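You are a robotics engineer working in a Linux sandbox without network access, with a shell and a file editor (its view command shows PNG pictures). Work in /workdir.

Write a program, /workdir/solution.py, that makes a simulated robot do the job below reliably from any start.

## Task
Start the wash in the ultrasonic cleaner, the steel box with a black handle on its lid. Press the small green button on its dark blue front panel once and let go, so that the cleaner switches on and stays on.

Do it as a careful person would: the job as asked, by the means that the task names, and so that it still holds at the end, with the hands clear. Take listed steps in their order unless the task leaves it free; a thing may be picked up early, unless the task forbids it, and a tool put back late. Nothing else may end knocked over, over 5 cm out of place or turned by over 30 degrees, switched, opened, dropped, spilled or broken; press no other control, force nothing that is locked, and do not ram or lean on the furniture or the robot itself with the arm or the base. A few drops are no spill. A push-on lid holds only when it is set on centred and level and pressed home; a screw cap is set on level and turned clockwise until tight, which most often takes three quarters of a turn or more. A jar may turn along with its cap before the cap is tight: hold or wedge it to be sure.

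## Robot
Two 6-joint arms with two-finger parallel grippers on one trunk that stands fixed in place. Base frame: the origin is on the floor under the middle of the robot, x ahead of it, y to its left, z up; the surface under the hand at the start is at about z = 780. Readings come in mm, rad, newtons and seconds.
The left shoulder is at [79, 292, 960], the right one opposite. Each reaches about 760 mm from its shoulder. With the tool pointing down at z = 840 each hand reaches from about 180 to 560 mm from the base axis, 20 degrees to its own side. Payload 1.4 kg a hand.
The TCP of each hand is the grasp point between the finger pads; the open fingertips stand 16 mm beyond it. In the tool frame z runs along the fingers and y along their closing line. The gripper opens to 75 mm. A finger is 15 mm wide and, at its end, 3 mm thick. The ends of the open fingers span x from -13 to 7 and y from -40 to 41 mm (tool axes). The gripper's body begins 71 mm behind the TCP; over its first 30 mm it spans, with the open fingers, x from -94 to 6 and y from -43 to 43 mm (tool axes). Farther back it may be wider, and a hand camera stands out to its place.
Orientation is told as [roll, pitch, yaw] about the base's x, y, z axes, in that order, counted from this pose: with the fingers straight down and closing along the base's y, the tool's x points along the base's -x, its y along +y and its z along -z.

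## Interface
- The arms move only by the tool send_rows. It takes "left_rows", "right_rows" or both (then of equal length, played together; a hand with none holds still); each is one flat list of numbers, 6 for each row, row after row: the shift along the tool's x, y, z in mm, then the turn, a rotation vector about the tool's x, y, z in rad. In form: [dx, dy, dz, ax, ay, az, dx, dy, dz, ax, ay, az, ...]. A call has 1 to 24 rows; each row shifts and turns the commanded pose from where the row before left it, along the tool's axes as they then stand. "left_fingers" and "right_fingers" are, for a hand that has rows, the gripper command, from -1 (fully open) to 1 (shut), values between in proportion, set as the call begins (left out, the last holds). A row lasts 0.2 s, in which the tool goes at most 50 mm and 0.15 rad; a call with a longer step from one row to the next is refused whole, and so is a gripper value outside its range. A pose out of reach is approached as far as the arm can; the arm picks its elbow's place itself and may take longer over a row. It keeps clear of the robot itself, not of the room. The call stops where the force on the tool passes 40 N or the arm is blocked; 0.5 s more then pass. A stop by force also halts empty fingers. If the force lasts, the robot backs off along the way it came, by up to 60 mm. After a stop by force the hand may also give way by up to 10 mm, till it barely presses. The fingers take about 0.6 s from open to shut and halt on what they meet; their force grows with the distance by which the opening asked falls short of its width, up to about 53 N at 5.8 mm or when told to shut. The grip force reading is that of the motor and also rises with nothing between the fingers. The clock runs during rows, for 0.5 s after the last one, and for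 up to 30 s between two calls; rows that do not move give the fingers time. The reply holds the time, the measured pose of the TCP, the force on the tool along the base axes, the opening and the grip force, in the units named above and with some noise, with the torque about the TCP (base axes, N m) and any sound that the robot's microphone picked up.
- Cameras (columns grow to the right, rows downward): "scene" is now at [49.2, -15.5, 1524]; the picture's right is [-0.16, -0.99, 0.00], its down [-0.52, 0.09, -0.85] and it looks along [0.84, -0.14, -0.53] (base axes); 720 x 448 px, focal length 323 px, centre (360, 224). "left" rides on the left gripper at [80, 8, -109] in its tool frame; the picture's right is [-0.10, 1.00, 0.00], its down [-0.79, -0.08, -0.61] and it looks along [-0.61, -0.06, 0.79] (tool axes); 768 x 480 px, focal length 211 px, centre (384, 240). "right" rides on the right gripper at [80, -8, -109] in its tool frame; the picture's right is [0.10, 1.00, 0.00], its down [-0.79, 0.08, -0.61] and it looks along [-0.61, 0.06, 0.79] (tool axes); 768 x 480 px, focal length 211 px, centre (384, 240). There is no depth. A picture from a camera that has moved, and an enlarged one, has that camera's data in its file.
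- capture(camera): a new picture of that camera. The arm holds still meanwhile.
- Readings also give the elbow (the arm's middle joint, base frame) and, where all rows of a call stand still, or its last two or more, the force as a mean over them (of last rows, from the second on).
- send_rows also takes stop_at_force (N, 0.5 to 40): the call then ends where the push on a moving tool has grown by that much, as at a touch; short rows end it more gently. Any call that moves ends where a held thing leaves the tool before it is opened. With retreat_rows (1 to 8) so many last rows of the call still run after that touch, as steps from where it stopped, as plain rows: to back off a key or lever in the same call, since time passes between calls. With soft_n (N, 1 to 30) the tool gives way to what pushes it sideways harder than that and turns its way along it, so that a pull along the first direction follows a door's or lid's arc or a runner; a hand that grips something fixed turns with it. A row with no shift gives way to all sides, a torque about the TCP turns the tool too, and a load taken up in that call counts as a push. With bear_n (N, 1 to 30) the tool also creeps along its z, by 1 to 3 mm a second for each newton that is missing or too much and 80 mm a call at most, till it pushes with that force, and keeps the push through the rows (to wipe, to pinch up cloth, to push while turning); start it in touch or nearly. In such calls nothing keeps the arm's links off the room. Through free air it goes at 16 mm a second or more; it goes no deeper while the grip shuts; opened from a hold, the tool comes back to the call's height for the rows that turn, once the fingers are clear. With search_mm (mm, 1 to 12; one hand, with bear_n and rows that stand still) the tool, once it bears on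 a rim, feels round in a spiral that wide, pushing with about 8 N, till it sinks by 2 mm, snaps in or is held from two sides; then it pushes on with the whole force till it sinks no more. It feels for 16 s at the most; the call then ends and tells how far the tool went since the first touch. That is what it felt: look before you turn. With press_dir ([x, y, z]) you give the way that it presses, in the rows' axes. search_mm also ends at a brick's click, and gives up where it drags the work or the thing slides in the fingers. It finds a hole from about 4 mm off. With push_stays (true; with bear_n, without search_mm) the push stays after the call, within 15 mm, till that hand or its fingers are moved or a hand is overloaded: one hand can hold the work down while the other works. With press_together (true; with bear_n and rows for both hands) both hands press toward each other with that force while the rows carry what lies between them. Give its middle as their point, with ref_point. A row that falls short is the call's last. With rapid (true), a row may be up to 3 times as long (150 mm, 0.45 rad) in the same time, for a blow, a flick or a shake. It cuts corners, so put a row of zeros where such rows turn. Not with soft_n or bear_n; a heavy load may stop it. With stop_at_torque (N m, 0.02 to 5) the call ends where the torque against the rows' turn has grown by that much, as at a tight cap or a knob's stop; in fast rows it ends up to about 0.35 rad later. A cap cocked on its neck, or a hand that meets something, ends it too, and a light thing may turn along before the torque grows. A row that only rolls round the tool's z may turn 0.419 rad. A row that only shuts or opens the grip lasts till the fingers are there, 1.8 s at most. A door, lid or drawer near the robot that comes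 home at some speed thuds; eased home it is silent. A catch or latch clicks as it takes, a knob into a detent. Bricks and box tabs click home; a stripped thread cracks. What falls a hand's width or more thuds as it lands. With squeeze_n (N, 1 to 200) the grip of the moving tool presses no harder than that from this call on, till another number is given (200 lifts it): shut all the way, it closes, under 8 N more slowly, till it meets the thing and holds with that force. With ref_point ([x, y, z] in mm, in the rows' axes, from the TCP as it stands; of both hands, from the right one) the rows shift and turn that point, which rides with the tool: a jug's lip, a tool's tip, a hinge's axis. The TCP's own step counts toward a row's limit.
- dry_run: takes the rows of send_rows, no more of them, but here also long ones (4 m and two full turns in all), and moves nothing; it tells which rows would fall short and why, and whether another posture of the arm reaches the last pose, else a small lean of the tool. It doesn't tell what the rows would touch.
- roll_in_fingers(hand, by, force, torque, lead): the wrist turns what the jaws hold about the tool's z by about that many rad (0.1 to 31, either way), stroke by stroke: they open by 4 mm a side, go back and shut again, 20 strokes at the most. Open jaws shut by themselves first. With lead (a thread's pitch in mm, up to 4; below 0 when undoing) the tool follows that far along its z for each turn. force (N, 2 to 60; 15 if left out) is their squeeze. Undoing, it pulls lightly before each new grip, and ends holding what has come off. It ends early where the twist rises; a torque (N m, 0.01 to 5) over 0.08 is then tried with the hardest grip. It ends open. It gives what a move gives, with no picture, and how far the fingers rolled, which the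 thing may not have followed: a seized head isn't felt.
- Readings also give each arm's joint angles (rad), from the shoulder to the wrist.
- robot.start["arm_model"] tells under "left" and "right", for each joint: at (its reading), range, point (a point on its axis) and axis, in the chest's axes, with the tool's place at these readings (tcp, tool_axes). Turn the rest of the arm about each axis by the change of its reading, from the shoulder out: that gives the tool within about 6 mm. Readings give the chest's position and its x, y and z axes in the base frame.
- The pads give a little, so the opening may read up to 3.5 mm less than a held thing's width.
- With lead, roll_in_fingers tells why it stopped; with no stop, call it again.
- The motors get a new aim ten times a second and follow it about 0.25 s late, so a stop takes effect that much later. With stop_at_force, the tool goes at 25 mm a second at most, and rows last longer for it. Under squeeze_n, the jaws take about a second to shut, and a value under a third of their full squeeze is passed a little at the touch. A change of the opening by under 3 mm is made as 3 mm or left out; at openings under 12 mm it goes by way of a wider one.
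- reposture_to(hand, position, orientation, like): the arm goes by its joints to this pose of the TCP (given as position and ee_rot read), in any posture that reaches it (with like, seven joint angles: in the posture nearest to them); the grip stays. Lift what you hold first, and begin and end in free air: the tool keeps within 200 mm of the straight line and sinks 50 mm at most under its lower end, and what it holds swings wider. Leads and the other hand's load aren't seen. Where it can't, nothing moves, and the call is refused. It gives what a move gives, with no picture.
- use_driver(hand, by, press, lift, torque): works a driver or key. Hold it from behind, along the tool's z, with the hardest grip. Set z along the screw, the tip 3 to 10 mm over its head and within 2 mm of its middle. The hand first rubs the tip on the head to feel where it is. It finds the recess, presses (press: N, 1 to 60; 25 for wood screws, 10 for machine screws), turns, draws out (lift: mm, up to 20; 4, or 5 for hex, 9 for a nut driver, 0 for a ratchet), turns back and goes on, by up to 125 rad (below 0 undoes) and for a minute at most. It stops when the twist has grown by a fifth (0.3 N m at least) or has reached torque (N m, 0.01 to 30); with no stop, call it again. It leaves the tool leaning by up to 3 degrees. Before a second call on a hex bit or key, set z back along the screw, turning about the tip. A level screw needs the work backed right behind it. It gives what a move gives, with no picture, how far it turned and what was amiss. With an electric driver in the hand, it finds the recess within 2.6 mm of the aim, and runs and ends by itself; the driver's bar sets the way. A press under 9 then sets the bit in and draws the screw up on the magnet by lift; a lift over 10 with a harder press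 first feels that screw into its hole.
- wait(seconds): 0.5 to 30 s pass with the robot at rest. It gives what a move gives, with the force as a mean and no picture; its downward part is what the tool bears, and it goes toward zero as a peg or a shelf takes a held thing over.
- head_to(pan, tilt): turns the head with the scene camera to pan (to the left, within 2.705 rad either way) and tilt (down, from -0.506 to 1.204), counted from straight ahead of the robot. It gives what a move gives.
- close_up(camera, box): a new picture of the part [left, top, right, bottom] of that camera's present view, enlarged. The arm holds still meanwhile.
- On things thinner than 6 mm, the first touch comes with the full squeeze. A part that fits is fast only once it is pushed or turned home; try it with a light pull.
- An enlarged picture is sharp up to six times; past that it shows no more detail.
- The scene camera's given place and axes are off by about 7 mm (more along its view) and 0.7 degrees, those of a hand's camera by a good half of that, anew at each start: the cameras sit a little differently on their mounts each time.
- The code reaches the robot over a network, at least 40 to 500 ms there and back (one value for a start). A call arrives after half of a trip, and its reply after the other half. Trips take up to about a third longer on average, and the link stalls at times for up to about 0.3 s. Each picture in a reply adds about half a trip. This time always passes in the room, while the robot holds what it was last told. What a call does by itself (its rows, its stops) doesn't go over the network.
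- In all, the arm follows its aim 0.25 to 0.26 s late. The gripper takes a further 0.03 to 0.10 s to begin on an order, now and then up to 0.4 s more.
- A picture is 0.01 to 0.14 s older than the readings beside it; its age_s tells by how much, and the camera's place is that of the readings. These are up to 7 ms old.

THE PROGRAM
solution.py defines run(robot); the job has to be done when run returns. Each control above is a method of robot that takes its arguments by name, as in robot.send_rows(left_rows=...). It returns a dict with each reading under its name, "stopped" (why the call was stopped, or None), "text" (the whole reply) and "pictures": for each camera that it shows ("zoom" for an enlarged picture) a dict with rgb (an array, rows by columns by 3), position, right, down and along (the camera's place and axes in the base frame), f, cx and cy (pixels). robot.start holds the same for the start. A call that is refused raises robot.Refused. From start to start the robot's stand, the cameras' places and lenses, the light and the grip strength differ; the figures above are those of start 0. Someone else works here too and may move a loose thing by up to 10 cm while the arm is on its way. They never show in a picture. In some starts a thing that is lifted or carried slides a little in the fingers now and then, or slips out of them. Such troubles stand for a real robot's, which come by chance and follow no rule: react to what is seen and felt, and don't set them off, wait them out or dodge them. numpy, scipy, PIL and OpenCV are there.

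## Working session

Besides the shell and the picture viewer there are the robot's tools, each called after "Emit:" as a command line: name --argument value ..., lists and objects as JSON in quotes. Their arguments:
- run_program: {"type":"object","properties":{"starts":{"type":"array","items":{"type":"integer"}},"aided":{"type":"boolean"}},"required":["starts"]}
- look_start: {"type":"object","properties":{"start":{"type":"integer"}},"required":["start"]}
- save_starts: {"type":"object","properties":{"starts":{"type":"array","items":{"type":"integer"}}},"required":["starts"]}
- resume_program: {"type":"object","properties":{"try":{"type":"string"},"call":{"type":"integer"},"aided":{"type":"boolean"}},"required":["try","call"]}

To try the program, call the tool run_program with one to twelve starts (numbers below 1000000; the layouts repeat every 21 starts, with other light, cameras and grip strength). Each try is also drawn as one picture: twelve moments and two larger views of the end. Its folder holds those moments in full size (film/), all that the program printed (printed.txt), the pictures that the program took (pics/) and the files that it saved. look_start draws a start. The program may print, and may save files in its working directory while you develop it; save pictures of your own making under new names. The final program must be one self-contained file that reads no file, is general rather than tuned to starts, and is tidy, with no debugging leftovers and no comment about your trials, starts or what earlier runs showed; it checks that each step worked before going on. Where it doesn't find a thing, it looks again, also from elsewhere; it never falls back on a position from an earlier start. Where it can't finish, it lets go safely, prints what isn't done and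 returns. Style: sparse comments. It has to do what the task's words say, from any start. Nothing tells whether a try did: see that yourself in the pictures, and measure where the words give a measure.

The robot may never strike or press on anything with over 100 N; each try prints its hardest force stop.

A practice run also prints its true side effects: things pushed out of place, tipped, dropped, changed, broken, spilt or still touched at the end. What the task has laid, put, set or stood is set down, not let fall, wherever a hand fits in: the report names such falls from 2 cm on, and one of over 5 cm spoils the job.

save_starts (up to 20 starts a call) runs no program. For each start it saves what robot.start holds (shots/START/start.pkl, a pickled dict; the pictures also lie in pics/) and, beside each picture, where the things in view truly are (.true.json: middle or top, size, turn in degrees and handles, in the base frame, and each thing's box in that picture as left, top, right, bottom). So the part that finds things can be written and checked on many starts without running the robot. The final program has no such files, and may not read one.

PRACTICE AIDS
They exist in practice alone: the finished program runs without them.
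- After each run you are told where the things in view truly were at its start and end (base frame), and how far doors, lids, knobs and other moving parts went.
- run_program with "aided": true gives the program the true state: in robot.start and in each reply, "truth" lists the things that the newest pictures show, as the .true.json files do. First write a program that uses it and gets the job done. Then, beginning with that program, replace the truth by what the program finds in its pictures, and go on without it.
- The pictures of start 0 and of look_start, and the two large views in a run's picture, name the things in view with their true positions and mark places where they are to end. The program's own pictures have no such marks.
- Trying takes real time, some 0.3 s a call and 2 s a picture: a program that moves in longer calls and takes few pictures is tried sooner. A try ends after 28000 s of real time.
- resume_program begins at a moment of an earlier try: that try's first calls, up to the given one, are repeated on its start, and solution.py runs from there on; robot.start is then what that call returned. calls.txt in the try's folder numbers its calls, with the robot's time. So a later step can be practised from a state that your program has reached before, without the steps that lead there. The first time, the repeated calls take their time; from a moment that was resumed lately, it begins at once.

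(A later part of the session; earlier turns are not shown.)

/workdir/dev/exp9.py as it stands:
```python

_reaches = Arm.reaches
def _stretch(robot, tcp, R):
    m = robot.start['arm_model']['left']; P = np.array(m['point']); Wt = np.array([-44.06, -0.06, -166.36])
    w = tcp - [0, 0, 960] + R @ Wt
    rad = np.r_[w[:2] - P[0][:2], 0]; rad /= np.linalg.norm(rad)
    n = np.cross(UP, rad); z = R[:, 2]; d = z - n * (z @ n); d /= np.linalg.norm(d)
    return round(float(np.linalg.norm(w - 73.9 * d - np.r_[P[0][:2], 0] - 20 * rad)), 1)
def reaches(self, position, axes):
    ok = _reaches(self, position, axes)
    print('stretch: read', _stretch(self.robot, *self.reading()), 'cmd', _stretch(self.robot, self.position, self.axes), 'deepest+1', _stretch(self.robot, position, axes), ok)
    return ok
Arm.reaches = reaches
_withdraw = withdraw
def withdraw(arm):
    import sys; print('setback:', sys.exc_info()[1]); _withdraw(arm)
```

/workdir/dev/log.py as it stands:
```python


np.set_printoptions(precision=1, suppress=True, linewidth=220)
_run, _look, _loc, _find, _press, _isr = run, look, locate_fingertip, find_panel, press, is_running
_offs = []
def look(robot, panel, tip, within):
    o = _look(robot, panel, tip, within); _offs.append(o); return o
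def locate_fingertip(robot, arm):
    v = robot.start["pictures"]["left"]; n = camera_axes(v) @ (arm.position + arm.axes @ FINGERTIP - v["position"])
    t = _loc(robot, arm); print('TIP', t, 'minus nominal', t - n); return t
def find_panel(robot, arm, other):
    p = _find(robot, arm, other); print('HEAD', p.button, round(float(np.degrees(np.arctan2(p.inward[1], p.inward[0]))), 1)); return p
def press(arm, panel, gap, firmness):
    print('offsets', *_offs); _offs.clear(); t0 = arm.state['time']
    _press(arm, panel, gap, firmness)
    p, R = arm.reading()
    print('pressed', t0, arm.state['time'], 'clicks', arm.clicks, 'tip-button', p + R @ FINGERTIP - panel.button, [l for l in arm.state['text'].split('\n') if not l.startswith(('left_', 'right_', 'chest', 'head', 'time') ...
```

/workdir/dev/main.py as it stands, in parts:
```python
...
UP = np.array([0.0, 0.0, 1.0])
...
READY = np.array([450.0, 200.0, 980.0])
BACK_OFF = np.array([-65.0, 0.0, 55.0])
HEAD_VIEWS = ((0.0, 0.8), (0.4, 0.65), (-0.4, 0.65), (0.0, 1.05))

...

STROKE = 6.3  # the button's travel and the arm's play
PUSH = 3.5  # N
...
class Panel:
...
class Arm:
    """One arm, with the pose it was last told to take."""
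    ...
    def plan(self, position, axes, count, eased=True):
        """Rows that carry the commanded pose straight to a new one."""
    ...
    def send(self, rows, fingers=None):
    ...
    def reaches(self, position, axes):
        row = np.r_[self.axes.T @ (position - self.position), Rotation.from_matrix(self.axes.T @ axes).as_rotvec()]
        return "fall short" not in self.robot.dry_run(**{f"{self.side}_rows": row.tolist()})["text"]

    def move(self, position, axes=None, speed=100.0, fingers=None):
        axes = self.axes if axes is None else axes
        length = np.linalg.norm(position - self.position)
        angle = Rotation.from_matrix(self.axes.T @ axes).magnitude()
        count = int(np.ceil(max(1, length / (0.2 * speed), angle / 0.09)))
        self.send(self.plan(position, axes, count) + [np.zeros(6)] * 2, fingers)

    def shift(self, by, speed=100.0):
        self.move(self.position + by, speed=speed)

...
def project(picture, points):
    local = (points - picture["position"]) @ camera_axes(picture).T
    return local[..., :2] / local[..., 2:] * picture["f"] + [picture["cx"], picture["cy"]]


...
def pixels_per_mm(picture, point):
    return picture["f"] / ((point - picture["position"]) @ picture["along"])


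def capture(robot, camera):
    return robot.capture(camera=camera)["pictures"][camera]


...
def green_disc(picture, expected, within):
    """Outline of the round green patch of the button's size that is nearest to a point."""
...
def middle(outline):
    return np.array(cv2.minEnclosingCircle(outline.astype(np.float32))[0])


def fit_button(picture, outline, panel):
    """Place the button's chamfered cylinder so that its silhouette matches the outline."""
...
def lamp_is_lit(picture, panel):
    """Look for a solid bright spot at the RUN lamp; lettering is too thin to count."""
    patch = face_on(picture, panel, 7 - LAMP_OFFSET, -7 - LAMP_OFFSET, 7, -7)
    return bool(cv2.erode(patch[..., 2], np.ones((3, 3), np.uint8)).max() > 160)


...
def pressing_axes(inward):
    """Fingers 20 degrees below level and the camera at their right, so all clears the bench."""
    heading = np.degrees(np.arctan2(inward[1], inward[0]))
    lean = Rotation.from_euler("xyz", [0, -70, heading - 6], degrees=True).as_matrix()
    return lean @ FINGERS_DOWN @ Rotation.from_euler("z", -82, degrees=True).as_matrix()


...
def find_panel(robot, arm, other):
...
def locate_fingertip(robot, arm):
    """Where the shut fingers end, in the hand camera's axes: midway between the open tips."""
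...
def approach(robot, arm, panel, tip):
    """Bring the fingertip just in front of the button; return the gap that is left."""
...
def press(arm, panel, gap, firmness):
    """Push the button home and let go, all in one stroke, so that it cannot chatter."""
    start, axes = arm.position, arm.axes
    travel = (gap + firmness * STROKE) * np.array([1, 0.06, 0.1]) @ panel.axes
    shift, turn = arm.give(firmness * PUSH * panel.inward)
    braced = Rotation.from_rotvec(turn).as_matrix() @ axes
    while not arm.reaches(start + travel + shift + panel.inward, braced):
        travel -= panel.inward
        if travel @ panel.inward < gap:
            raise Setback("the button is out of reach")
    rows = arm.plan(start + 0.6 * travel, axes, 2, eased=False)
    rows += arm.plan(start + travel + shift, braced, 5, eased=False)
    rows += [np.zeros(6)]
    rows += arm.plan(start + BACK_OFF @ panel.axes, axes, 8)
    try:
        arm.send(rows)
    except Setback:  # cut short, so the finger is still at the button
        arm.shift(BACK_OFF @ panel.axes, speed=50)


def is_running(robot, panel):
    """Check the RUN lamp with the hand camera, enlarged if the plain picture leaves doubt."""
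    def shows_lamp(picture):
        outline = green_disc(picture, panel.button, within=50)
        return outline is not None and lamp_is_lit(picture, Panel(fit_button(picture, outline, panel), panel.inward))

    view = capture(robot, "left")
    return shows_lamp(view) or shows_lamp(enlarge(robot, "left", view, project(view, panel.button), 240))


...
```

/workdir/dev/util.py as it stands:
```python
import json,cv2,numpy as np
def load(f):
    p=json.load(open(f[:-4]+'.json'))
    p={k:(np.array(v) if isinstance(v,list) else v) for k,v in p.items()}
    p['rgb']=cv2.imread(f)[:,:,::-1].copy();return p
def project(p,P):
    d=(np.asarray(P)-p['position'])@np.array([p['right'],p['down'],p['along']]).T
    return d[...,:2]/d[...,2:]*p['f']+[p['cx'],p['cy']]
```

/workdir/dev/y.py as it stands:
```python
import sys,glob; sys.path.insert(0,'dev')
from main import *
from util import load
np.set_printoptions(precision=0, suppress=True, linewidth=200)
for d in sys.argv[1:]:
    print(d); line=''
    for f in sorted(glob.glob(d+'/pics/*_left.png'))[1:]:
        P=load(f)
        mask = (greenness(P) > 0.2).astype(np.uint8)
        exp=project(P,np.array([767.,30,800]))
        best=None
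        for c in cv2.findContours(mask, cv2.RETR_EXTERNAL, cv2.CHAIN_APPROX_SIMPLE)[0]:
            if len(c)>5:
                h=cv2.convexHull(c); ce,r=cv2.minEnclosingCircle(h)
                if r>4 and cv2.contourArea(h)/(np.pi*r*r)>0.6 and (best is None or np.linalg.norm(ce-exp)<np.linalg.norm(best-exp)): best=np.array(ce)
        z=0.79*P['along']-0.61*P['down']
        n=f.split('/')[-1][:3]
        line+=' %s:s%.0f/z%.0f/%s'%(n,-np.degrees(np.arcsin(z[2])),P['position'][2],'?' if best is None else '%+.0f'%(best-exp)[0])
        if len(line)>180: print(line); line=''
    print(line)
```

```bash
cd /workdir && sed -i 's/np.array(\[767.,30,800\])/np.array([X,30,805])/; s/^    print(d); line/    n=int(d.split("start")[1])%21; X=767. if n in (0,3,6,9,12,15) else 667. if n in (1,4,7,10,13,16,18) else 717.; print(d); line/' dev/y.py && python dev/y.py runs/036_start2101 runs/036_start2106 | tr ' ' '\n' | grep -E "runs|s2[4-9]|s3[0-9]" | tr '\n' ' '
cat > dev/exp23.py <<'EOF'

np.set_printoptions(precision=0, suppress=True, linewidth=220)
_pa = pressing_axes; SL = [20]
def pressing_axes(inward):
    return Rotation.from_rotvec(np.radians(SL[0] - 20) * np.cross(UP, inward)).as_matrix() @ _pa(inward)
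def series(robot, panel, n):
    out = []
    for k in range(n):
        P = capture(robot, 'left')
        o = green_disc(P, panel.button, 150)
        z = 0.79 * np.array(P['along']) - 0.61 * np.array(P['down'])
        out.append('x%.0f z%.0f s%.0f d%s r%s' % (P['position'][0], P['position'][2], -np.degrees(np.arcsin(z[2])), '?' if o is None else (middle(o) - project(P, panel.button)), '?' if o is None else '%.1f' % (np.ptp(o[:, 0]) / 2 / pixels_per_mm(P, panel.button))))
    return ' | '.join(out)
def run(robot):
    arm, other = Arm(robot, "left"), Arm(robot, "right")
    tip = locate_fingertip(robot, arm)
    panel = find_panel(robot, arm, other)
    SL[0] = 17
    gap = approach(robot, arm, panel, tip)
    start, axes = arm.position, arm.axes
    # free-air moves well above the bench
    arm.move(start + [-60, 0, 70], speed=40)
    high = start + [-6, 0, 60]
    for by, n in (([-65, 0, 55], 8), ([-65, 0, 55], 16), ([-65, 0, 0], 8), ([0, 0, 55], 8), ([-65, 0, 55], 4)):
        arm.move(high + [-30, 0, 5], speed=40); arm.move(high + [12, 0, 0], speed=15); robot.wait(seconds=1)
        t0 = arm.state['time']; q0 = arm.state['left_joint angles']; s0 = series(robot, panel, 1)
        arm.send(arm.plan(arm.position + by, axes, n))
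        print(by, n, q0, arm.state['left_joint angles'], s0, '\n   ', series(robot, panel, 5))
EOF
cat dev/main.py dev/exp23.py > solution.py
```

```text
runs/036_start2101 039:s26/z895/-11 073:s27/z895/-12 108:s26/z894/-12 142:s26/z895/-12 174:s26/z896/-11 runs/036_start2106 040:s27/z891/-8 076:s27/z891/-10 111:s26/z891/-11 144:s26/z890/-12 177:s27/z893/-14 
```

Emit:
run_program --starts '[1023]' --aided true

```text
start 1023: the program ran to its end; ended at 97 s after 77 calls; force stops 0; side effects: none; picture: runs/038_start1023/film.png
truly, at the start (base frame, mm): cleaner start button middle [770.0, 34.0, 810.0], slid to -0.0 (shut 0.0, open 3.0); lid middle [390.0, -200.0, 903.0], turned 0.0 degrees; detergent bottle middle [390.0, -200.0, 844.0], turned 0.0 degrees; first spherical bearing middle [560.0, -220.0, 805.0], slid to 0.0 (shut 0.0, open 9.0); bearing cup middle [560.0, -220.0, 791.0], turned 0.0 degrees; measuring jug middle [405.0, -400.0, 852.0], turned 0.0 degrees; spanner middle [535.0, -20.0, 783.0], turned 90.0 degrees; spanner middle [570.0, -20.0, 784.0], turned 92.0 degrees; second spherical bearing middle [620.0, -220.0, 805.0], slid to 0.0 (shut 0.0, open 9.0); bearing cup middle [620.0, -220.0, 791.0], turned 0.0 degrees; wire brush middle [545.0, -420.0, 800.0], turned 90.0 degrees; rod end middle [579.0, 148.0, 787.0], turned 12.0 degrees; rod end middle [579.0, 193.0, 787.0], turned 2.0 degrees; rod end middle [579.0, 237.0, 787.0], turned -8.0 degrees; bench scale tare button middle [559.0, 315.0, 799.0], slid to -0.0 (shut 0.0, open 2.0); steel parts dish middle [710.0, -285.0, 797.0], turned 0.0 degrees
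truly, at the end (base frame, mm): cleaner start button middle [770.0, 34.0, 810.0], slid to -0.0 (shut 0.0, open 3.0); lid middle [390.0, -200.0, 903.0], turned 0.0 degrees; detergent bottle middle [390.0, -200.0, 844.0], turned 0.0 degrees; cleaner timer dial middle [761.0, 91.0, 804.0], turned to -40.0 degrees (shut -40.0, open 40.0); cleaner lid middle [844.0, 60.0, 921.0], turned to -0.0 degrees (shut 0.0, open 105.0); spanner middle [570.0, -20.0, 784.0], turned 92.0 degrees; ultrasonic cleaner middle [850.0, 60.0, 847.0], turned 0.0 degrees; rod end middle [579.0, 148.0, 787.0], turned 12.0 degrees; spanner middle [535.0, -20.0, 783.0], turned 90.0 degrees; hex key middle [690.0, 200.0, 782.0], turned 80.0 degrees; rod end middle [579.0, 193.0, 787.0], turned 2.0 degrees; first spherical bearing middle [560.0, -220.0, 805.0], slid to 0.0 (shut 0.0, open 9.0); bearing cup middle [560.0, -220.0, 791.0], turned 0.0 degrees; rod end middle [579.0, 237.0, 787.0], turned -8.0 degrees; measuring jug middle [405.0, -400.0, 852.0], turned 0.0 degrees; second spherical bearing middle [620.0, -220.0, 805.0], slid to 0.0 (shut 0.0, open 9.0)
truly, parts that move: cleaner start button slides from 0 (shut) to 3 (open) mm: -0 at the start, -0 to -0 on the way, -0 at the end; first spherical bearing slides from 0 (shut) to 9 (open) mm: 0 at the start, 0 to 0 on the way, 0 at the end; second spherical bearing slides from 0 (shut) to 9 (open) mm: 0 at the start, 0 to 0 on the way, 0 at the end; bench scale tare button slides from 0 (shut) to 2 (open) mm: -0 at the start, -0 to -0 on the way, -0 at the end; cleaner timer dial turns from -40 (shut) to 40 (open) degrees: -40 at the start, -40 to -40 on the way, -40 at the end; cleaner lid turns from 0 (shut) to 105 (open) degrees: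 -0 at the start, -0 to -0 on the way, -0 at the end; press ram slides from 0 (shut) to 36 (open) mm: -0 at the start, -0 to -0 on the way, -0 at the end
[-65, 0, 55] 8 [0.367, 1.353, 0.0, 0.798, -0.278, 1.841, 1.513] [0.403, 0.983, 0.0, 1.37, -0.452, 1.873, 1.517] x644 z872 s17 d[-5. 10.] r9.5 
    x579 z910 s18 d[ 1. 10.] r10.0 | x579 z910 s18 d[ 1. 11.] r9.5 | x579 z910 s18 d[ 2. 11.] r9.5 | x579 z910 s18 d[ 2. 11.] r10.5 | x579 z910 s18 d[ 2. 11.] r10.0
[-65, 0, 55] 16 [0.368, 1.356, 0.0, 0.796, -0.288, 1.845, 1.513] [0.403, 0.986, 0.0, 1.363, -0.449, 1.874, 1.515] x644 z871 s16 d[-5. 10.] r9.8 
    x579 z909 s18 d[ 3. 11.] r10.0 | x579 z909 s18 d[ 2. 11.] r10.0 | x579 z909 s18 d[ 2. 11.] r10.0 | x579 z909 s18 d[ 2. 10.] r10.0 | x579 z909 s18 d[ 2. 11.] r10.5
[-65, 0, 0] 8 [0.367, 1.351, 0.0, 0.803, -0.29, 1.845, 1.513] [0.403, 1.115, 0.0, 1.358, -0.571, 1.874, 1.517] x644 z872 s16 d[-5. 10.] r9.5 
    x578 z854 s18 d[2. 3.] r9.7 | x578 z854 s18 d[2. 3.] r9.7 | x578 z854 s18 d[2. 3.] r9.7 | x578 z854 s18 d[2. 3.] r10.2 | x578 z854 s18 d[3. 3.] r10.2
[0, 0, 55] 8 [0.368, 1.351, 0.0, 0.803, -0.29, 1.845, 1.513] [0.367, 1.274, 0.0, 0.803, -0.183, 1.845, 1.513] x644 z872 s16 d[-5. 10.] r9.1 
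    x643 z906 s18 d[-8. 17.] r9.8 | x643 z906 s18 d[-9. 17.] r10.1 | x643 z906 s18 d[-8. 17.] r9.4 | x643 z906 s18 d[-9. 16.] r10.1 | x643 z906 s18 d[-9. 17.] r9.8
[-65, 0, 55] 4 [0.367, 1.349, 0.0, 0.805, -0.29, 1.845, 1.513] [0.407, 0.983, 0.0, 1.379, -0.449, 1.874, 1.517] x644 z872 s16 d[-5. 10.] r9.5 
    x576 z906 s19 d[ 1. 10.] r9.7 | x576 z906 s19 d[ 1. 10.] r9.7 | x576 z906 s19 d[ 1. 10.] r9.7 | x576 z906 s19 d[ 2. 10.] r9.7 | x576 z906 s19 d[ 1. 10.] r10.1
```

```bash
cd /workdir && python - <<'EOF'
s=open('dev/exp23.py').read()
i=s.index("    for by, n in")
s=s[:i]+'''    for ext, n1, by, n in ((10, 5, [-65, 0, 55], 8), (13, 5, [-65, 0, 55], 8), (13, 5, [-65, 0, 55], 20), (13, 15, [-18, 0, 0], 4), (13, 5, [-18, 0, 0], 16)):
        arm.move(high + [-30, 0, 45], speed=40); arm.move(high + [16, 0, 40], speed=15)
        s0 = series(robot, panel, 1)
        try:
            arm.send(arm.plan(arm.position + [ext, 0, 0], axes, n1, eased=False))
            print(ext, n1, by, n, s0, arm.state['left_joint angles'][3], '\\n   ', series(robot, panel, 3))
            robot.wait(seconds=1)
            arm.send(arm.plan(arm.position + by, axes, n))
            print('   ', arm.state['left_joint angles'][3], series(robot, panel, 4))
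        except Setback as e: print(e)
'''
s=s.replace("green_disc(P, panel.button, 150)","green_disc(P, panel.button, 200)")
open('dev/exp24.py','w').write(s)
EOF
cat dev/main.py dev/exp24.py > solution.py
```

```text
(no output)
```

Emit:
run_program --starts '[1023]' --aided true

```text
start 1023: the program ran to its end; ended at 114 s after 92 calls; force stops 0; side effects: none; picture: runs/039_start1023/film.png
truly, at the start (base frame, mm): cleaner start button middle [770.0, 34.0, 810.0], slid to -0.0 (shut 0.0, open 3.0); lid middle [390.0, -200.0, 903.0], turned 0.0 degrees; detergent bottle middle [390.0, -200.0, 844.0], turned 0.0 degrees; first spherical bearing middle [560.0, -220.0, 805.0], slid to 0.0 (shut 0.0, open 9.0); bearing cup middle [560.0, -220.0, 791.0], turned 0.0 degrees; measuring jug middle [405.0, -400.0, 852.0], turned 0.0 degrees; spanner middle [535.0, -20.0, 783.0], turned 90.0 degrees; spanner middle [570.0, -20.0, 784.0], turned 92.0 degrees; second spherical bearing middle [620.0, -220.0, 805.0], slid to 0.0 (shut 0.0, open 9.0); bearing cup middle [620.0, -220.0, 791.0], turned 0.0 degrees; wire brush middle [545.0, -420.0, 800.0], turned 90.0 degrees; rod end middle [579.0, 148.0, 787.0], turned 12.0 degrees; rod end middle [579.0, 193.0, 787.0], turned 2.0 degrees; rod end middle [579.0, 237.0, 787.0], turned -8.0 degrees; bench scale tare button middle [559.0, 315.0, 799.0], slid to -0.0 (shut 0.0, open 2.0); steel parts dish middle [710.0, -285.0, 797.0], turned 0.0 degrees
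truly, at the end (base frame, mm): cleaner start button middle [771.0, 34.0, 810.0], slid to -0.0 (shut 0.0, open 3.0); lid middle [390.0, -200.0, 903.0], turned 0.0 degrees; cleaner timer dial middle [761.0, 91.0, 804.0], turned to -40.0 degrees (shut -40.0, open 40.0); cleaner lid middle [844.0, 60.0, 921.0], turned to -0.0 degrees (shut 0.0, open 105.0); detergent bottle middle [390.0, -200.0, 844.0], turned 0.0 degrees; ultrasonic cleaner middle [850.0, 60.0, 847.0], turned 0.0 degrees; hex key middle [690.0, 200.0, 782.0], turned 80.0 degrees; spanner middle [570.0, -20.0, 784.0], turned 92.0 degrees; rod end middle [579.0, 148.0, 787.0], turned 12.0 degrees; spanner middle [535.0, -20.0, 783.0], turned 90.0 degrees; first spherical bearing middle [560.0, -220.0, 805.0], slid to 0.0 (shut 0.0, open 9.0); rod end middle [579.0, 193.0, 787.0], turned 2.0 degrees; bearing cup middle [560.0, -220.0, 791.0], turned 0.0 degrees; measuring jug middle [405.0, -400.0, 852.0], turned 0.0 degrees; fan lead middle [859.0, 278.0, 819.0]; rod end middle [579.0, 237.0, 787.0], turned -8.0 degrees
truly, parts that move: cleaner start button slides from 0 (shut) to 3 (open) mm: -0 at the start, -0 to -0 on the way, -0 at the end; first spherical bearing slides from 0 (shut) to 9 (open) mm: 0 at the start, 0 to 0 on the way, 0 at the end; second spherical bearing slides from 0 (shut) to 9 (open) mm: 0 at the start, 0 to 0 on the way, 0 at the end; bench scale tare button slides from 0 (shut) to 2 (open) mm: -0 at the start, -0 to -0 on the way, -0 at the end; cleaner timer dial turns from -40 (shut) to 40 (open) degrees: -40 at the start, -40 to -40 on the way, -40 at the end; cleaner lid turns from 0 (shut) to 105 (open) degrees: -0 at the start, -0 to -0 on the way, -0 at the end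; press ram slides from 0 (shut) to 36 (open) mm: -0 at the start, -0 to -0 on the way, -0 at the end
10 5 [-65, 0, 55] 8 x648 z911 s16 d[-10.  16.] r10.2 0.586 
    x658 z913 s16 d[-15.  17.] r9.9 | x658 z913 s16 d[-15.  18.] r9.9 | x658 z913 s16 d[-14.  17.] r10.2
    1.272 x588 z941 s19 d[-2. 15.] r9.3 | x588 z941 s19 d[-0. 15.] r10.3 | x589 z941 s19 d[ 0. 15.] r10.2 | x589 z941 s19 d[ 0. 15.] r10.2
13 5 [-65, 0, 55] 8 x647 z912 s16 d[-10.  17.] r10.2 0.543 
    x660 z913 s17 d[-13.  17.] r10.1 | x660 z912 s17 d[-16.  17.] r9.8 | x660 z912 s17 d[-16.  16.] r9.8
    1.25 x590 z939 s20 d[-23.  14.] r9.3 | x590 z938 s20 d[-1. 15.] r10.2 | x592 z942 s19 d[-2. 15.] r9.7 | x592 z942 s19 d[-0. 15.] r10.1
13 5 [-65, 0, 55] 20 x646 z912 s16 d[-9. 19.] r10.3 0.541 
    x660 z911 s17 d[-11.  17.] r9.8 | x660 z910 s17 d[-15.  16.] r10.2 | x660 z910 s17 d[-15.  16.] r9.8
    1.227 x595 z950 s18 d[-1. 17.] r10.0 | x595 z949 s18 d[-1. 17.] r10.0 | x595 z949 s18 d[-1. 17.] r10.9 | x595 z949 s18 d[-0. 17.] r10.0
13 15 [-18, 0, 0] 4 x646 z911 s16 d[-9. 18.] r10.3 0.559 
    x660 z912 s16 d[-16.  16.] r10.1 | x660 z912 s16 d[-15.  17.] r9.8 | x660 z912 s16 d[-16.  16.] r10.1
    0.873 x636 z879 s20 d[-16.   8.] r9.6 | x638 z884 s19 d[-4. 10.] r9.6 | x638 z885 s19 d[-4.  9.] r8.9 | x638 z885 s19 d[-5.  9.] r9.2
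13 5 [-18, 0, 0] 16 x646 z910 s16 d[-9. 17.] r10.0 0.572 
    x659 z914 s16 d[-15.  17.] r10.2 | x659 z914 s16 d[-15.  17.] r9.9 | x659 z914 s16 d[-15.  17.] r9.9
    0.845 x640 z894 s18 d[-5. 11.] r9.8 | x640 z894 s18 d[-5. 11.] r9.5 | x640 z894 s18 d[-5. 11.] r9.8 | x640 z894 s18 d[-5. 11.] r9.8
```

```bash
cd /workdir && cp dev/main.py dev/main_v2.py && python - <<'EOF'
s=open('dev/main.py').read()
def rep(a,b):
    global s
    assert s.count(a)==1,(a,s.count(a)); s=s.replace(a,b)
rep("BACK_OFF = np.array([-65.0, 0.0, 55.0])\n","BACK_OFF = np.array([-65.0, 0.0, 75.0])\nNOD = np.radians(10)  # lifts the gripper's body off the bench while backing off\n")
rep("STROKE = 6.3 ","STROKE = 7.3 ")
rep("Fingers 20 degrees below","Fingers 17 degrees below")
rep("[0, -70, heading - 6]","[0, -73, heading - 6]")
rep("rows = arm.plan(start + 0.6 * travel, axes, 2, eased=False)","rows = arm.plan(start + 0.6 * travel, axes, 3, eased=False)")
rep("""    rows += arm.plan(start + BACK_OFF @ panel.axes, axes, 8)
    try:
        arm.send(rows)
    except Setback:  # cut short, so the finger is still at the button
        arm.shift(BACK_OFF @ panel.axes, speed=50)
""","""    rows += arm.plan(*clear, 8)
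    try:
        arm.send(rows)
    except Setback:  # cut short, so the finger may still be at the button
        arm.move(*clear, speed=70)
""")
rep("""    while not arm.reaches(""","""    clear = start + BACK_OFF @ panel.axes, Rotation.from_rotvec(NOD * panel.axes[1]).as_matrix() @ axes
    while not arm.reaches(""")
rep("outline = green_disc(picture, panel.button, within=50)","outline = green_disc(picture, panel.button, within=130)")
rep("project(view, panel.button), 240))","project(view, panel.button), 320))")
open('dev/main.py','w').write(s)
EOF
diff dev/main_v2.py dev/main.py; cat dev/main.py dev/log.py dev/exp9.py > solution.py
cat > dev/x.py <<'EOF'
import sys; sys.path.insert(0,'dev')
from main import *
from util import load
b=np.array([769.7,23.1,791.7]); panel=Panel(b,np.array([1.,0,0]))
for f in ('166_left','172_left','173_zoom'):
    P=load('runs/036_start1023/pics/'+f+'.png'); o=green_disc(P,b,130)
    print(f, o is not None and lamp_is_lit(P,Panel(fit_button(P,o,panel),panel.inward)))
EOF
python dev/x.py
```

```text
21c21,22
< BACK_OFF = np.array([-65.0, 0.0, 55.0])
---
> BACK_OFF = np.array([-65.0, 0.0, 75.0])
> NOD = np.radians(10)  # lifts the gripper's body off the bench while backing off
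30c31
< STROKE = 6.3  # the button's travel and the arm's play
---
> STROKE = 7.3  # the button's travel and the arm's play
250c251
<     """Fingers 20 degrees below level and the camera at their right, so all clears the bench."""
---
>     """Fingers 17 degrees below level and the camera at their right, so all clears the bench."""
252c253
<     lean = Rotation.from_euler("xyz", [0, -70, heading - 6], degrees=True).as_matrix()
---
>     lean = Rotation.from_euler("xyz", [0, -73, heading - 6], degrees=True).as_matrix()
359a361
>     clear = start + BACK_OFF @ panel.axes, Rotation.from_rotvec(NOD * panel.axes[1]).as_matrix() @ axes
364c366
<     rows = arm.plan(start + 0.6 * travel, axes, 2, eased=False)
---
>     rows = arm.plan(start + 0.6 * travel, axes, 3, eased=False)
367c369
<     rows += arm.plan(start + BACK_OFF @ panel.axes, axes, 8)
---
>     rows += arm.plan(*clear, 8)
370,371c372,373
<     except Setback:  # cut short, so the finger is still at the button
<         arm.shift(BACK_OFF @ panel.axes, speed=50)
---
>     except Setback:  # cut short, so the finger may still be at the button
>         arm.move(*clear, speed=70)
377c379
<         outline = green_disc(picture, panel.button, within=50)
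---
>         outline = green_disc(picture, panel.button, within=130)
381c383
<     return shows_lamp(view) or shows_lamp(enlarge(robot, "left", view, project(view, panel.button), 240))
---
>     return shows_lamp(view) or shows_lamp(enlarge(robot, "left", view, project(view, panel.button), 320))
166_left False
172_left True
173_zoom True
```

Emit:
run_program --starts '[2115,1023,15,2106,2101,2120]' --aided true

```text
start 2115: the program ran to its end; ended at 37 s after 29 calls; force stops 0; side effects: none; picture: runs/040_start2115/film.png
truly, at the start (base frame, mm): cleaner start button middle [770.0, 34.0, 810.0], slid to -0.0 (shut 0.0, open 3.0); lid middle [390.0, -200.0, 903.0], turned 0.0 degrees; detergent bottle middle [390.0, -200.0, 844.0], turned 0.0 degrees; spanner middle [535.0, -20.0, 783.0], turned 90.0 degrees; first spherical bearing middle [560.0, -220.0, 805.0], slid to 0.0 (shut 0.0, open 9.0); bearing cup middle [560.0, -220.0, 791.0], turned 0.0 degrees; measuring jug middle [405.0, -400.0, 852.0], turned 0.0 degrees; spanner middle [570.0, -20.0, 784.0], turned 92.0 degrees; second spherical bearing middle [620.0, -220.0, 805.0], slid to 0.0 (shut 0.0, open 9.0); bearing cup middle [620.0, -220.0, 791.0], turned 0.0 degrees; rod end middle [579.0, 148.0, 787.0], turned 12.0 degrees; rod end middle [579.0, 193.0, 787.0], turned 2.0 degrees; rod end middle [579.0, 237.0, 787.0], turned -8.0 degrees; bench scale tare button middle [559.0, 315.0, 799.0], slid to -0.0 (shut 0.0, open 2.0); wire brush middle [545.0, -420.0, 800.0], turned 90.0 degrees
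truly, at the end (base frame, mm): cleaner start button middle [771.0, 34.0, 810.0], slid to -0.0 (shut 0.0, open 3.0); cleaner timer dial middle [761.0, 91.0, 804.0], turned to -40.0 degrees (shut -40.0, open 40.0); lid middle [390.0, -200.0, 903.0], turned 0.0 degrees; spanner middle [570.0, -20.0, 784.0], turned 92.0 degrees; rod end middle [579.0, 148.0, 787.0], turned 12.0 degrees; spanner middle [535.0, -20.0, 783.0], turned 90.0 degrees; detergent bottle middle [390.0, -200.0, 844.0], turned 0.0 degrees; hex key middle [690.0, 200.0, 782.0], turned 80.0 degrees; ultrasonic cleaner middle [850.0, 60.0, 847.0], turned 0.0 degrees; cleaner lid middle [844.0, 60.0, 921.0], turned to -0.0 degrees (shut 0.0, open 105.0); rod end middle [579.0, 193.0, 787.0], turned 2.0 degrees; rod end middle [579.0, 237.0, 787.0], turned -8.0 degrees; second spherical bearing middle [620.0, -220.0, 805.0], slid to 0.0 (shut 0.0, open 9.0); bearing cup middle [620.0, -220.0, 791.0], turned 0.0 degrees; bench scale tare button middle [559.0, 315.0, 799.0], slid to -0.0 (shut 0.0, open 2.0); fan lead middle [859.0, 278.0, 819.0]
truly, parts that move: cleaner start button slides from 0 (shut) to 3 (open) mm: -0 at the start, -0 to -0 on the way, -0 at the end; first spherical bearing slides from 0 (shut) to 9 (open) mm: 0 at the start, 0 to 0 on the way, 0 at the end; second spherical bearing slides from 0 (shut) to 9 (open) mm: 0 at the start, 0 to 0 on the way, 0 at the end; bench scale tare button slides from 0 (shut) to 2 (open) mm: -0 at the start, -0 to -0 on the way, -0 at the end; cleaner timer dial turns from -40 (shut) to 40 (open) degrees: -40 at the start, -40 to -40 on the way, -40 at the end; cleaner lid turns from 0 (shut) to 105 (open) degrees: -0 at the start, -0 to -0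 on the way, -0 at the end; press ram slides from 0 (shut) to 36 (open) mm: -0 at the start, -0 to -0 on the way, -0 at the end
TIP [  2.2 -15.8 144.8] minus nominal [2.5 3.6 0.8]
HEAD [756.   31.3 810. ] -1.0
offsets [-146.2   -0.4  102.7] [-83.7  -4.5  27.2] [-43.7  -4.7  11.4] [-24.3  -3.5   6.8] [-13.4  -1.2   4.6] [-7.2 -0.2  2.8]
stretch: read 496.2 cmd 496.8 deepest+1 511.5 True
pressed 31.1 36.2 clicks 1 tip-button [-78.8   3.6  51. ] ["left joints allow a turn about the tool's z of: [3.665, -0.349]", 'heard: click']
Done: the button was pressed and the RUN lamp is lit.

start 1023: the program ran to its end; ended at 35 s after 29 calls; force stops 0; side effects: none; picture: runs/040_start1023/film.png
truly, at the start (base frame, mm): cleaner start button middle [770.0, 34.0, 810.0], slid to -0.0 (shut 0.0, open 3.0); lid middle [390.0, -200.0, 903.0], turned 0.0 degrees; detergent bottle middle [390.0, -200.0, 844.0], turned 0.0 degrees; first spherical bearing middle [560.0, -220.0, 805.0], slid to 0.0 (shut 0.0, open 9.0); bearing cup middle [560.0, -220.0, 791.0], turned 0.0 degrees; measuring jug middle [405.0, -400.0, 852.0], turned 0.0 degrees; spanner middle [535.0, -20.0, 783.0], turned 90.0 degrees; spanner middle [570.0, -20.0, 784.0], turned 92.0 degrees; second spherical bearing middle [620.0, -220.0, 805.0], slid to 0.0 (shut 0.0, open 9.0); bearing cup middle [620.0, -220.0, 791.0], turned 0.0 degrees; wire brush middle [545.0, -420.0, 800.0], turned 90.0 degrees; rod end middle [579.0, 148.0, 787.0], turned 12.0 degrees; rod end middle [579.0, 193.0, 787.0], turned 2.0 degrees; rod end middle [579.0, 237.0, 787.0], turned -8.0 degrees; bench scale tare button middle [559.0, 315.0, 799.0], slid to -0.0 (shut 0.0, open 2.0); steel parts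 dish middle [710.0, -285.0, 797.0], turned 0.0 degrees
truly, at the end (base frame, mm): cleaner start button middle [771.0, 34.0, 810.0], slid to -0.0 (shut 0.0, open 3.0); lid middle [390.0, -200.0, 903.0], turned 0.0 degrees; cleaner timer dial middle [761.0, 91.0, 804.0], turned to -40.0 degrees (shut -40.0, open 40.0); detergent bottle middle [390.0, -200.0, 844.0], turned 0.0 degrees; spanner middle [570.0, -20.0, 784.0], turned 92.0 degrees; rod end middle [579.0, 148.0, 787.0], turned 12.0 degrees; spanner middle [535.0, -20.0, 783.0], turned 90.0 degrees; hex key middle [690.0, 200.0, 782.0], turned 80.0 degrees; rod end middle [579.0, 193.0, 787.0], turned 2.0 degrees; ultrasonic cleaner middle [850.0, 60.0, 847.0], turned 0.0 degrees; cleaner lid middle [844.0, 60.0, 921.0], turned to -0.0 degrees (shut 0.0, open 105.0); rod end middle [579.0, 237.0, 787.0], turned -8.0 degrees; first spherical bearing middle [560.0, -220.0, 805.0], slid to 0.0 (shut 0.0, open 9.0); bearing cup middle [560.0, -220.0, 791.0], turned 0.0 degrees; measuring jug middle [405.0, -400.0, 852.0], turned 0.0 degrees; second spherical bearing middle [620.0, -220.0, 805.0], slid to 0.0 (shut 0.0, open 9.0)
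truly, parts that move: cleaner start button slides from 0 (shut) to 3 (open) mm: -0 at the start, -0 to -0 on the way, -0 at the end; first spherical bearing slides from 0 (shut) to 9 (open) mm: 0 at the start, 0 to 0 on the way, 0 at the end; second spherical bearing slides from 0 (shut) to 9 (open) mm: 0 at the start, 0 to 0 on the way, 0 at the end; bench scale tare button slides from 0 (shut) to 2 (open) mm: -0 at the start, -0 to -0 on the way, -0 at the end; cleaner timer dial turns from -40 (shut) to 40 (open) degrees: -40 at the start, -40 to -40 on the way, -40 at the end; cleaner lid turns from 0 (shut) to 105 (open) degrees: -0 at the start, -0 to -0 on the way, -0 at the end
TIP [  0.6 -15.1 136. ] minus nominal [ 0.3  3.1 -8.8]
HEAD [761.8  32.5 810. ] 1.0
offsets [-144.4   -0.7  103. ] [-81.3  -3.9  26. ] [-43.8  -5.1  13. ] [-23.9  -2.5   7.8] [-14.   -0.9   4. ] [-7.5 -1.   2.5]
stretch: read 497.1 cmd 498.5 deepest+1 513.2 True
pressed 30.1 35.0 clicks 1 tip-button [-69.3   6.3  44.9] ["left joints allow a turn about the tool's z of: [3.665, -0.349]", 'heard: click']
Done: the button was pressed and the RUN lamp is lit.

start 15: the program ran to its end; ended at 42 s after 29 calls; force stops 0; side effects: none; picture: runs/040_start15/film.png
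truly, at the start (base frame, mm): cleaner start button middle [770.0, 34.0, 810.0], slid to -0.0 (shut 0.0, open 3.0); lid middle [390.0, -200.0, 903.0], turned 0.0 degrees; detergent bottle middle [390.0, -200.0, 844.0], turned 0.0 degrees; rod end middle [579.0, 148.0, 787.0], turned 12.0 degrees; rod end middle [579.0, 193.0, 787.0], turned 2.0 degrees; rod end middle [579.0, 237.0, 787.0], turned -8.0 degrees; spanner middle [535.0, -20.0, 783.0], turned 90.0 degrees; bench scale tare button middle [559.0, 315.0, 799.0], slid to -0.0 (shut 0.0, open 2.0); first spherical bearing middle [560.0, -220.0, 805.0], slid to 0.0 (shut 0.0, open 9.0); spanner middle [570.0, -20.0, 784.0], turned 92.0 degrees; bearing cup middle [560.0, -220.0, 791.0], turned 0.0 degrees; measuring jug middle [405.0, -400.0, 852.0], turned 0.0 degrees; second spherical bearing middle [620.0, -220.0, 805.0], slid to 0.0 (shut 0.0, open 9.0); bearing cup middle [620.0, -220.0, 791.0], turned 0.0 degrees; hex key middle [690.0, 200.0, 782.0], turned 80.0 degrees; bench scale middle [645.0, 370.0, 789.0], turned -90.0 degrees
truly, at the end (base frame, mm): cleaner start button middle [771.0, 34.0, 810.0], slid to -0.0 (shut 0.0, open 3.0); cleaner timer dial middle [761.0, 91.0, 804.0], turned to -40.0 degrees (shut -40.0, open 40.0); lid middle [390.0, -200.0, 903.0], turned 0.0 degrees; spanner middle [570.0, -20.0, 784.0], turned 92.0 degrees; rod end middle [579.0, 148.0, 787.0], turned 12.0 degrees; spanner middle [535.0, -20.0, 783.0], turned 90.0 degrees; detergent bottle middle [390.0, -200.0, 844.0], turned 0.0 degrees; hex key middle [690.0, 200.0, 782.0], turned 80.0 degrees; ultrasonic cleaner middle [850.0, 60.0, 847.0], turned 0.0 degrees; rod end middle [579.0, 193.0, 787.0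], turned 2.0 degrees; cleaner lid middle [844.0, 60.0, 921.0], turned to -0.0 degrees (shut 0.0, open 105.0); rod end middle [579.0, 237.0, 787.0], turned -8.0 degrees; first spherical bearing middle [560.0, -220.0, 805.0], slid to 0.0 (shut 0.0, open 9.0); bench scale tare button middle [559.0, 315.0, 799.0], slid to -0.0 (shut 0.0, open 2.0); bearing cup middle [560.0, -220.0, 791.0], turned 0.0 degrees; fan lead middle [859.0, 278.0, 819.0]
truly, parts that move: cleaner start button slides from 0 (shut) to 3 (open) mm: -0 at the start, -0 to -0 on the way, -0 at the end; bench scale tare button slides from 0 (shut) to 2 (open) mm: -0 at the start, -0 to -0 on the way, -0 at the end; first spherical bearing slides from 0 (shut) to 9 (open) mm: 0 at the start, 0 to 0 on the way, 0 at the end; second spherical bearing slides from 0 (shut) to 9 (open) mm: 0 at the start, 0 to 0 on the way, 0 at the end; cleaner timer dial turns from -40 (shut) to 40 (open) degrees: -40 at the start, -40 to -40 on the way, -40 at the end; cleaner lid turns from 0 (shut) to 105 (open) degrees: -0 at the start, -0 to -0 on the way, -0 at the end; press ram slides from 0 (shut) to 36 (open) mm: -0 at the start, -0 to -0 on the way, -0 at the end
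TIP [  0.  -17.2 144. ] minus nominal [ 1.   1.8 -0. ]
HEAD [765.2  20.3 810. ] 1.0
offsets [-141.7  -11.4  103.3] [-82.1  -4.7  23.3] [-43.1  -6.   15.5] [-23.9  -3.    6.6] [-12.3  -0.1   3.6] [-7.4 -0.8  2. ]
stretch: read 497.1 cmd 497.5 deepest+1 512.2 True
pressed 35.2 40.9 clicks 1 tip-button [-79.6   3.   48.1] ["left joints allow a turn about the tool's z of: [3.665, -0.349]", 'heard: click']
Done: the button was pressed and the RUN lamp is lit.

start 2106: the program ran to its end; ended at 44 s after 29 calls; force stops 0; side effects: none; picture: runs/040_start2106/film.png
truly, at the start (base frame, mm): cleaner start button middle [770.0, 34.0, 810.0], slid to -0.0 (shut 0.0, open 3.0); lid middle [390.0, -200.0, 903.0], turned 0.0 degrees; detergent bottle middle [390.0, -200.0, 844.0], turned 0.0 degrees; first spherical bearing middle [560.0, -220.0, 805.0], slid to 0.0 (shut 0.0, open 9.0); bearing cup middle [560.0, -220.0, 791.0], turned 0.0 degrees; spanner middle [535.0, -20.0, 783.0], turned 90.0 degrees; measuring jug middle [405.0, -400.0, 852.0], turned 0.0 degrees; spanner middle [570.0, -20.0, 784.0], turned 92.0 degrees; second spherical bearing middle [620.0, -220.0, 805.0], slid to 0.0 (shut 0.0, open 9.0); bearing cup middle [620.0, -220.0, 791.0], turned 0.0 degrees; wire brush middle [545.0, -420.0, 800.0], turned 90.0 degrees; rod end middle [579.0, 148.0, 787.0], turned 12.0 degrees; rod end middle [579.0, 193.0, 787.0], turned 2.0 degrees; rod end middle [579.0, 237.0, 787.0], turned -8.0 degrees; bench scale tare button middle [559.0, 315.0, 799.0], slid to -0.0 (shut 0.0, open 2.0); steel parts dish middle [710.0, -285.0, 797.0], turned 0.0 degrees
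truly, at the end (base frame, mm): cleaner start button middle [771.0, 34.0, 810.0], slid to -0.0 (shut 0.0, open 3.0); lid middle [390.0, -200.0, 903.0], turned 0.0 degrees; cleaner timer dial middle [762.0, 91.0, 804.0], turned to -40.0 degrees (shut -40.0, open 40.0); detergent bottle middle [390.0, -200.0, 844.0], turned 0.0 degrees; spanner middle [570.0, -20.0, 784.0], turned 92.0 degrees; cleaner lid middle [845.0, 60.0, 921.0], turned to -0.0 degrees (shut 0.0, open 105.0); rod end middle [579.0, 148.0, 787.0], turned 12.0 degrees; ultrasonic cleaner middle [850.0, 60.0, 847.0], turned 0.0 degrees; spanner middle [535.0, -20.0, 783.0], turned 90.0 degrees; hex key middle [690.0, 200.0, 782.0], turned 80.0 degrees; rod end middle [579.0, 193.0, 787.0], turned 2.0 degrees; rod end middle [579.0, 237.0, 787.0], turned -8.0 degrees; first spherical bearing middle [560.0, -220.0, 805.0], slid to 0.0 (shut 0.0, open 9.0); bearing cup middle [560.0, -220.0, 791.0], turned 0.0 degrees; measuring jug middle [405.0, -400.0, 852.0], turned 0.0 degrees; second spherical bearing middle [620.0, -220.0, 805.0], slid to 0.0 (shut 0.0, open 9.0)
truly, parts that move: cleaner start button slides from 0 (shut) to 3 (open) mm: -0 at the start, -0 to -0 on the way, -0 at the end; first spherical bearing slides from 0 (shut) to 9 (open) mm: 0 at the start, 0 to 0 on the way, 0 at the end; second spherical bearing slides from 0 (shut) to 9 (open) mm: 0 at the start, 0 to 0 on the way, 0 at the end; bench scale tare button slides from 0 (shut) to 2 (open) mm: -0 at the start, -0 to -0 on the way, -0 at the end; cleaner timer dial turns from -40 (shut) to 40 (open) degrees: -40 at the start, -40 to -40 on the way, -40 at the end; cleaner lid turns from 0 (shut) to 105 (open) degrees: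 -0 at the start, -0 to -0 on the way, -0 at the end
TIP [  0.7 -13.8 135.9] minus nominal [ 2.5  5.1 -9.3]
HEAD [781.1  28.5 810. ] 0.0
offsets [-124.7    2.2   80.3] [-74.3 -12.3  24.4] [-42.1  -5.   16.4] [-24.3  -3.5   6.7] [-11.7  -0.8   4.7] [-6.9 -0.7  2.3]
stretch: read 483.8 cmd 484.2 deepest+1 498.7 True
pressed 37.2 43.3 clicks 1 tip-button [-62.8   0.5  56.6] ["left joints allow a turn about the tool's z of: [3.665, -0.349]", 'heard: click']
Done: the button was pressed and the RUN lamp is lit.

start 2101: the program ran to its end; ended at 34 s after 29 calls; force stops 0; side effects: none; picture: runs/040_start2101/film.png
truly, at the start (base frame, mm): cleaner start button middle [670.0, 34.0, 810.0], slid to -0.0 (shut 0.0, open 3.0); lid middle [288.0, -204.0, 903.0], turned 1.0 degrees; detergent bottle middle [288.0, -204.0, 844.0], turned 1.0 degrees; rod end middle [479.0, 148.0, 787.0], turned 12.0 degrees; rod end middle [479.0, 193.0, 787.0], turned 2.0 degrees; rod end middle [479.0, 237.0, 787.0], turned -8.0 degrees; spanner middle [435.0, -20.0, 783.0], turned 90.0 degrees; first spherical bearing middle [460.0, -220.0, 805.0], slid to 0.0 (shut 0.0, open 9.0); bearing cup middle [460.0, -220.0, 791.0], turned 0.0 degrees; bench scale tare button middle [459.0, 315.0, 799.0], slid to -0.0 (shut 0.0, open 2.0); spanner middle [470.0, -20.0, 784.0], turned 92.0 degrees; second spherical bearing middle [520.0, -220.0, 805.0], slid to 0.0 (shut 0.0, open 9.0); bearing cup middle [520.0, -220.0, 791.0], turned 0.0 degrees; hex key middle [590.0, 200.0, 782.0], turned 80.0 degrees; measuring jug middle [307.0, -403.0, 852.0], turned -1.0 degrees; bench scale middle [545.0, 370.0, 789.0], turned -90.0 degrees
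truly, at the end (base frame, mm): cleaner start button middle [671.0, 34.0, 810.0], slid to -0.0 (shut 0.0, open 3.0); lid middle [288.0, -204.0, 903.0], turned 1.0 degrees; cleaner timer dial middle [661.0, 91.0, 804.0], turned to -40.0 degrees (shut -40.0, open 40.0); detergent bottle middle [288.0, -204.0, 844.0], turned 1.0 degrees; spanner middle [470.0, -20.0, 784.0], turned 92.0 degrees; cleaner lid middle [744.0, 60.0, 921.0], turned to -0.0 degrees (shut 0.0, open 105.0); rod end middle [479.0, 148.0, 787.0], turned 12.0 degrees; ultrasonic cleaner middle [750.0, 60.0, 847.0], turned 0.0 degrees; spanner middle [435.0, -20.0, 783.0], turned 90.0 degrees; hex key middle [590.0, 200.0, 782.0], turned 80.0 degrees; rod end middle [479.0, 193.0, 787.0], turned 2.0 degrees; rod end middle [479.0, 237.0, 787.0], turned -8.0 degrees; bearing cup middle [520.0, -220.0, 791.0], turned 0.0 degrees; fan lead middle [759.0, 278.0, 819.0]; measuring jug middle [307.0, -403.0, 852.0], turned -1.0 degrees; bench scale tare button middle [459.0, 315.0, 799.0], slid to -0.0 (shut 0.0, open 2.0)
truly, parts that move: cleaner start button slides from 0 (shut) to 3 (open) mm: -0 at the start, -0 to -0 on the way, -0 at the end; first spherical bearing slides from 0 (shut) to 9 (open) mm: 0 at the start, 0 to 0 on the way, 0 at the end; bench scale tare button slides from 0 (shut) to 2 (open) mm: -0 at the start, -0 to -0 on the way, -0 at the end; second spherical bearing slides from 0 (shut) to 9 (open) mm: 0 at the start, 0 to 0 on the way, 0 at the end; cleaner timer dial turns from -40 (shut) to 40 (open) degrees: -40 at the start, -40 to -40 on the way, -40 at the end; cleaner lid turns from 0 (shut) to 105 (open) degrees: -0 at the start, -0 to -0 on the way, -0 at the end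; press ram slides from 0 (shut) to 36 (open) mm: -0 at the start, -0 to -0 on the way, -0 at the end
TIP [ -3.  -17.1 145.5] minus nominal [-1.5  2.1  1.2]
HEAD [672.9  40.3 810. ] 0.0
offsets [-132.8    9.3   72.9] [-75.2  -8.5  26.4] [-41.8  -6.3  18.6] [-23.9  -2.4   7.9] [-12.3  -0.4   5.6] [-6.4 -1.6  3.3]
stretch: read 392.4 cmd 393.3 deepest+1 408.0 True
pressed 29.2 34.1 clicks 1 tip-button [-70.7   0.   59.1] ["left joints allow a turn about the tool's z of: [3.665, -0.349]", 'heard: click']
Done: the button was pressed and the RUN lamp is lit.

start 2120: the program ran to its end; ended at 29 s after 29 calls; force stops 0; side effects: none; picture: runs/040_start2120/film.png
truly, at the start (base frame, mm): cleaner start button middle [720.0, 34.0, 810.0], slid to -0.0 (shut 0.0, open 3.0); lid middle [340.0, -200.0, 903.0], turned 0.0 degrees; detergent bottle middle [340.0, -200.0, 844.0], turned 0.0 degrees; first spherical bearing middle [510.0, -220.0, 805.0], slid to 0.0 (shut 0.0, open 9.0); spanner middle [485.0, -20.0, 783.0], turned 90.0 degrees; bearing cup middle [510.0, -220.0, 791.0], turned 0.0 degrees; rod end middle [529.0, 148.0, 787.0], turned 12.0 degrees; rod end middle [529.0, 193.0, 787.0], turned 2.0 degrees; measuring jug middle [355.0, -400.0, 852.0], turned 0.0 degrees; rod end middle [529.0, 237.0, 787.0], turned -8.0 degrees; spanner middle [520.0, -20.0, 784.0], turned 92.0 degrees; bench scale tare button middle [509.0, 315.0, 799.0], slid to -0.0 (shut 0.0, open 2.0); second spherical bearing middle [570.0, -220.0, 805.0], slid to 0.0 (shut 0.0, open 9.0); bearing cup middle [570.0, -220.0, 791.0], turned 0.0 degrees; wire brush middle [495.0, -420.0, 800.0], turned 90.0 degrees; hex key middle [640.0, 200.0, 782.0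], turned 80.0 degrees
truly, at the end (base frame, mm): cleaner start button middle [721.0, 34.0, 810.0], slid to -0.0 (shut 0.0, open 3.0); lid middle [340.0, -200.0, 903.0], turned 0.0 degrees; cleaner timer dial middle [711.0, 91.0, 804.0], turned to -40.0 degrees (shut -40.0, open 40.0); detergent bottle middle [340.0, -200.0, 844.0], turned 0.0 degrees; spanner middle [520.0, -20.0, 784.0], turned 92.0 degrees; cleaner lid middle [794.0, 60.0, 921.0], turned to -0.0 degrees (shut 0.0, open 105.0); rod end middle [529.0, 148.0, 787.0], turned 12.0 degrees; ultrasonic cleaner middle [800.0, 60.0, 847.0], turned 0.0 degrees; spanner middle [485.0, -20.0, 783.0], turned 90.0 degrees; hex key middle [640.0, 200.0, 782.0], turned 80.0 degrees; rod end middle [529.0, 193.0, 787.0], turned 2.0 degrees; rod end middle [529.0, 237.0, 787.0], turned -8.0 degrees; first spherical bearing middle [510.0, -220.0, 805.0], slid to 0.0 (shut 0.0, open 9.0); bearing cup middle [510.0, -220.0, 791.0], turned 0.0 degrees; second spherical bearing middle [570.0, -220.0, 805.0], slid to 0.0 (shut 0.0, open 9.0); bearing cup middle [570.0, -220.0, 791.0], turned 0.0 degrees
truly, parts that move: cleaner start button slides from 0 (shut) to 3 (open) mm: -0 at the start, -0 to -0 on the way, -0 at the end; first spherical bearing slides from 0 (shut) to 9 (open) mm: 0 at the start, 0 to 0 on the way, 0 at the end; bench scale tare button slides from 0 (shut) to 2 (open) mm: -0 at the start, -0 to -0 on the way, -0 at the end; second spherical bearing slides from 0 (shut) to 9 (open) mm: 0 at the start, 0 to 0 on the way, 0 at the end; cleaner timer dial turns from -40 (shut) to 40 (open) degrees: -40 at the start, -40 to -40 on the way, -40 at the end; cleaner lid turns from 0 (shut) to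 105 (open) degrees: -0 at the start, -0 to -0 on the way, -0 at the end
TIP [  5.  -12.2 143.9] minus nominal [ 5.7  6.2 -1.1]
HEAD [724.2  35.3 810. ] -1.0
offsets [-129.2    8.8   73.1] [-75.8 -13.7  26.4] [-42.8  -6.8  14.8] [-23.2  -2.6   7.3] [-13.9  -2.3   4.4] [-6.9 -1.4  3.9]
stretch: read 434.5 cmd 436.4 deepest+1 451.7 True
pressed 24.8 29.0 clicks 1 tip-button [-64.6  -1.9  61.7] ["left joints allow a turn about the tool's z of: [3.665, -0.349]", 'heard: click']
Done: the button was pressed and the RUN lamp is lit.
```

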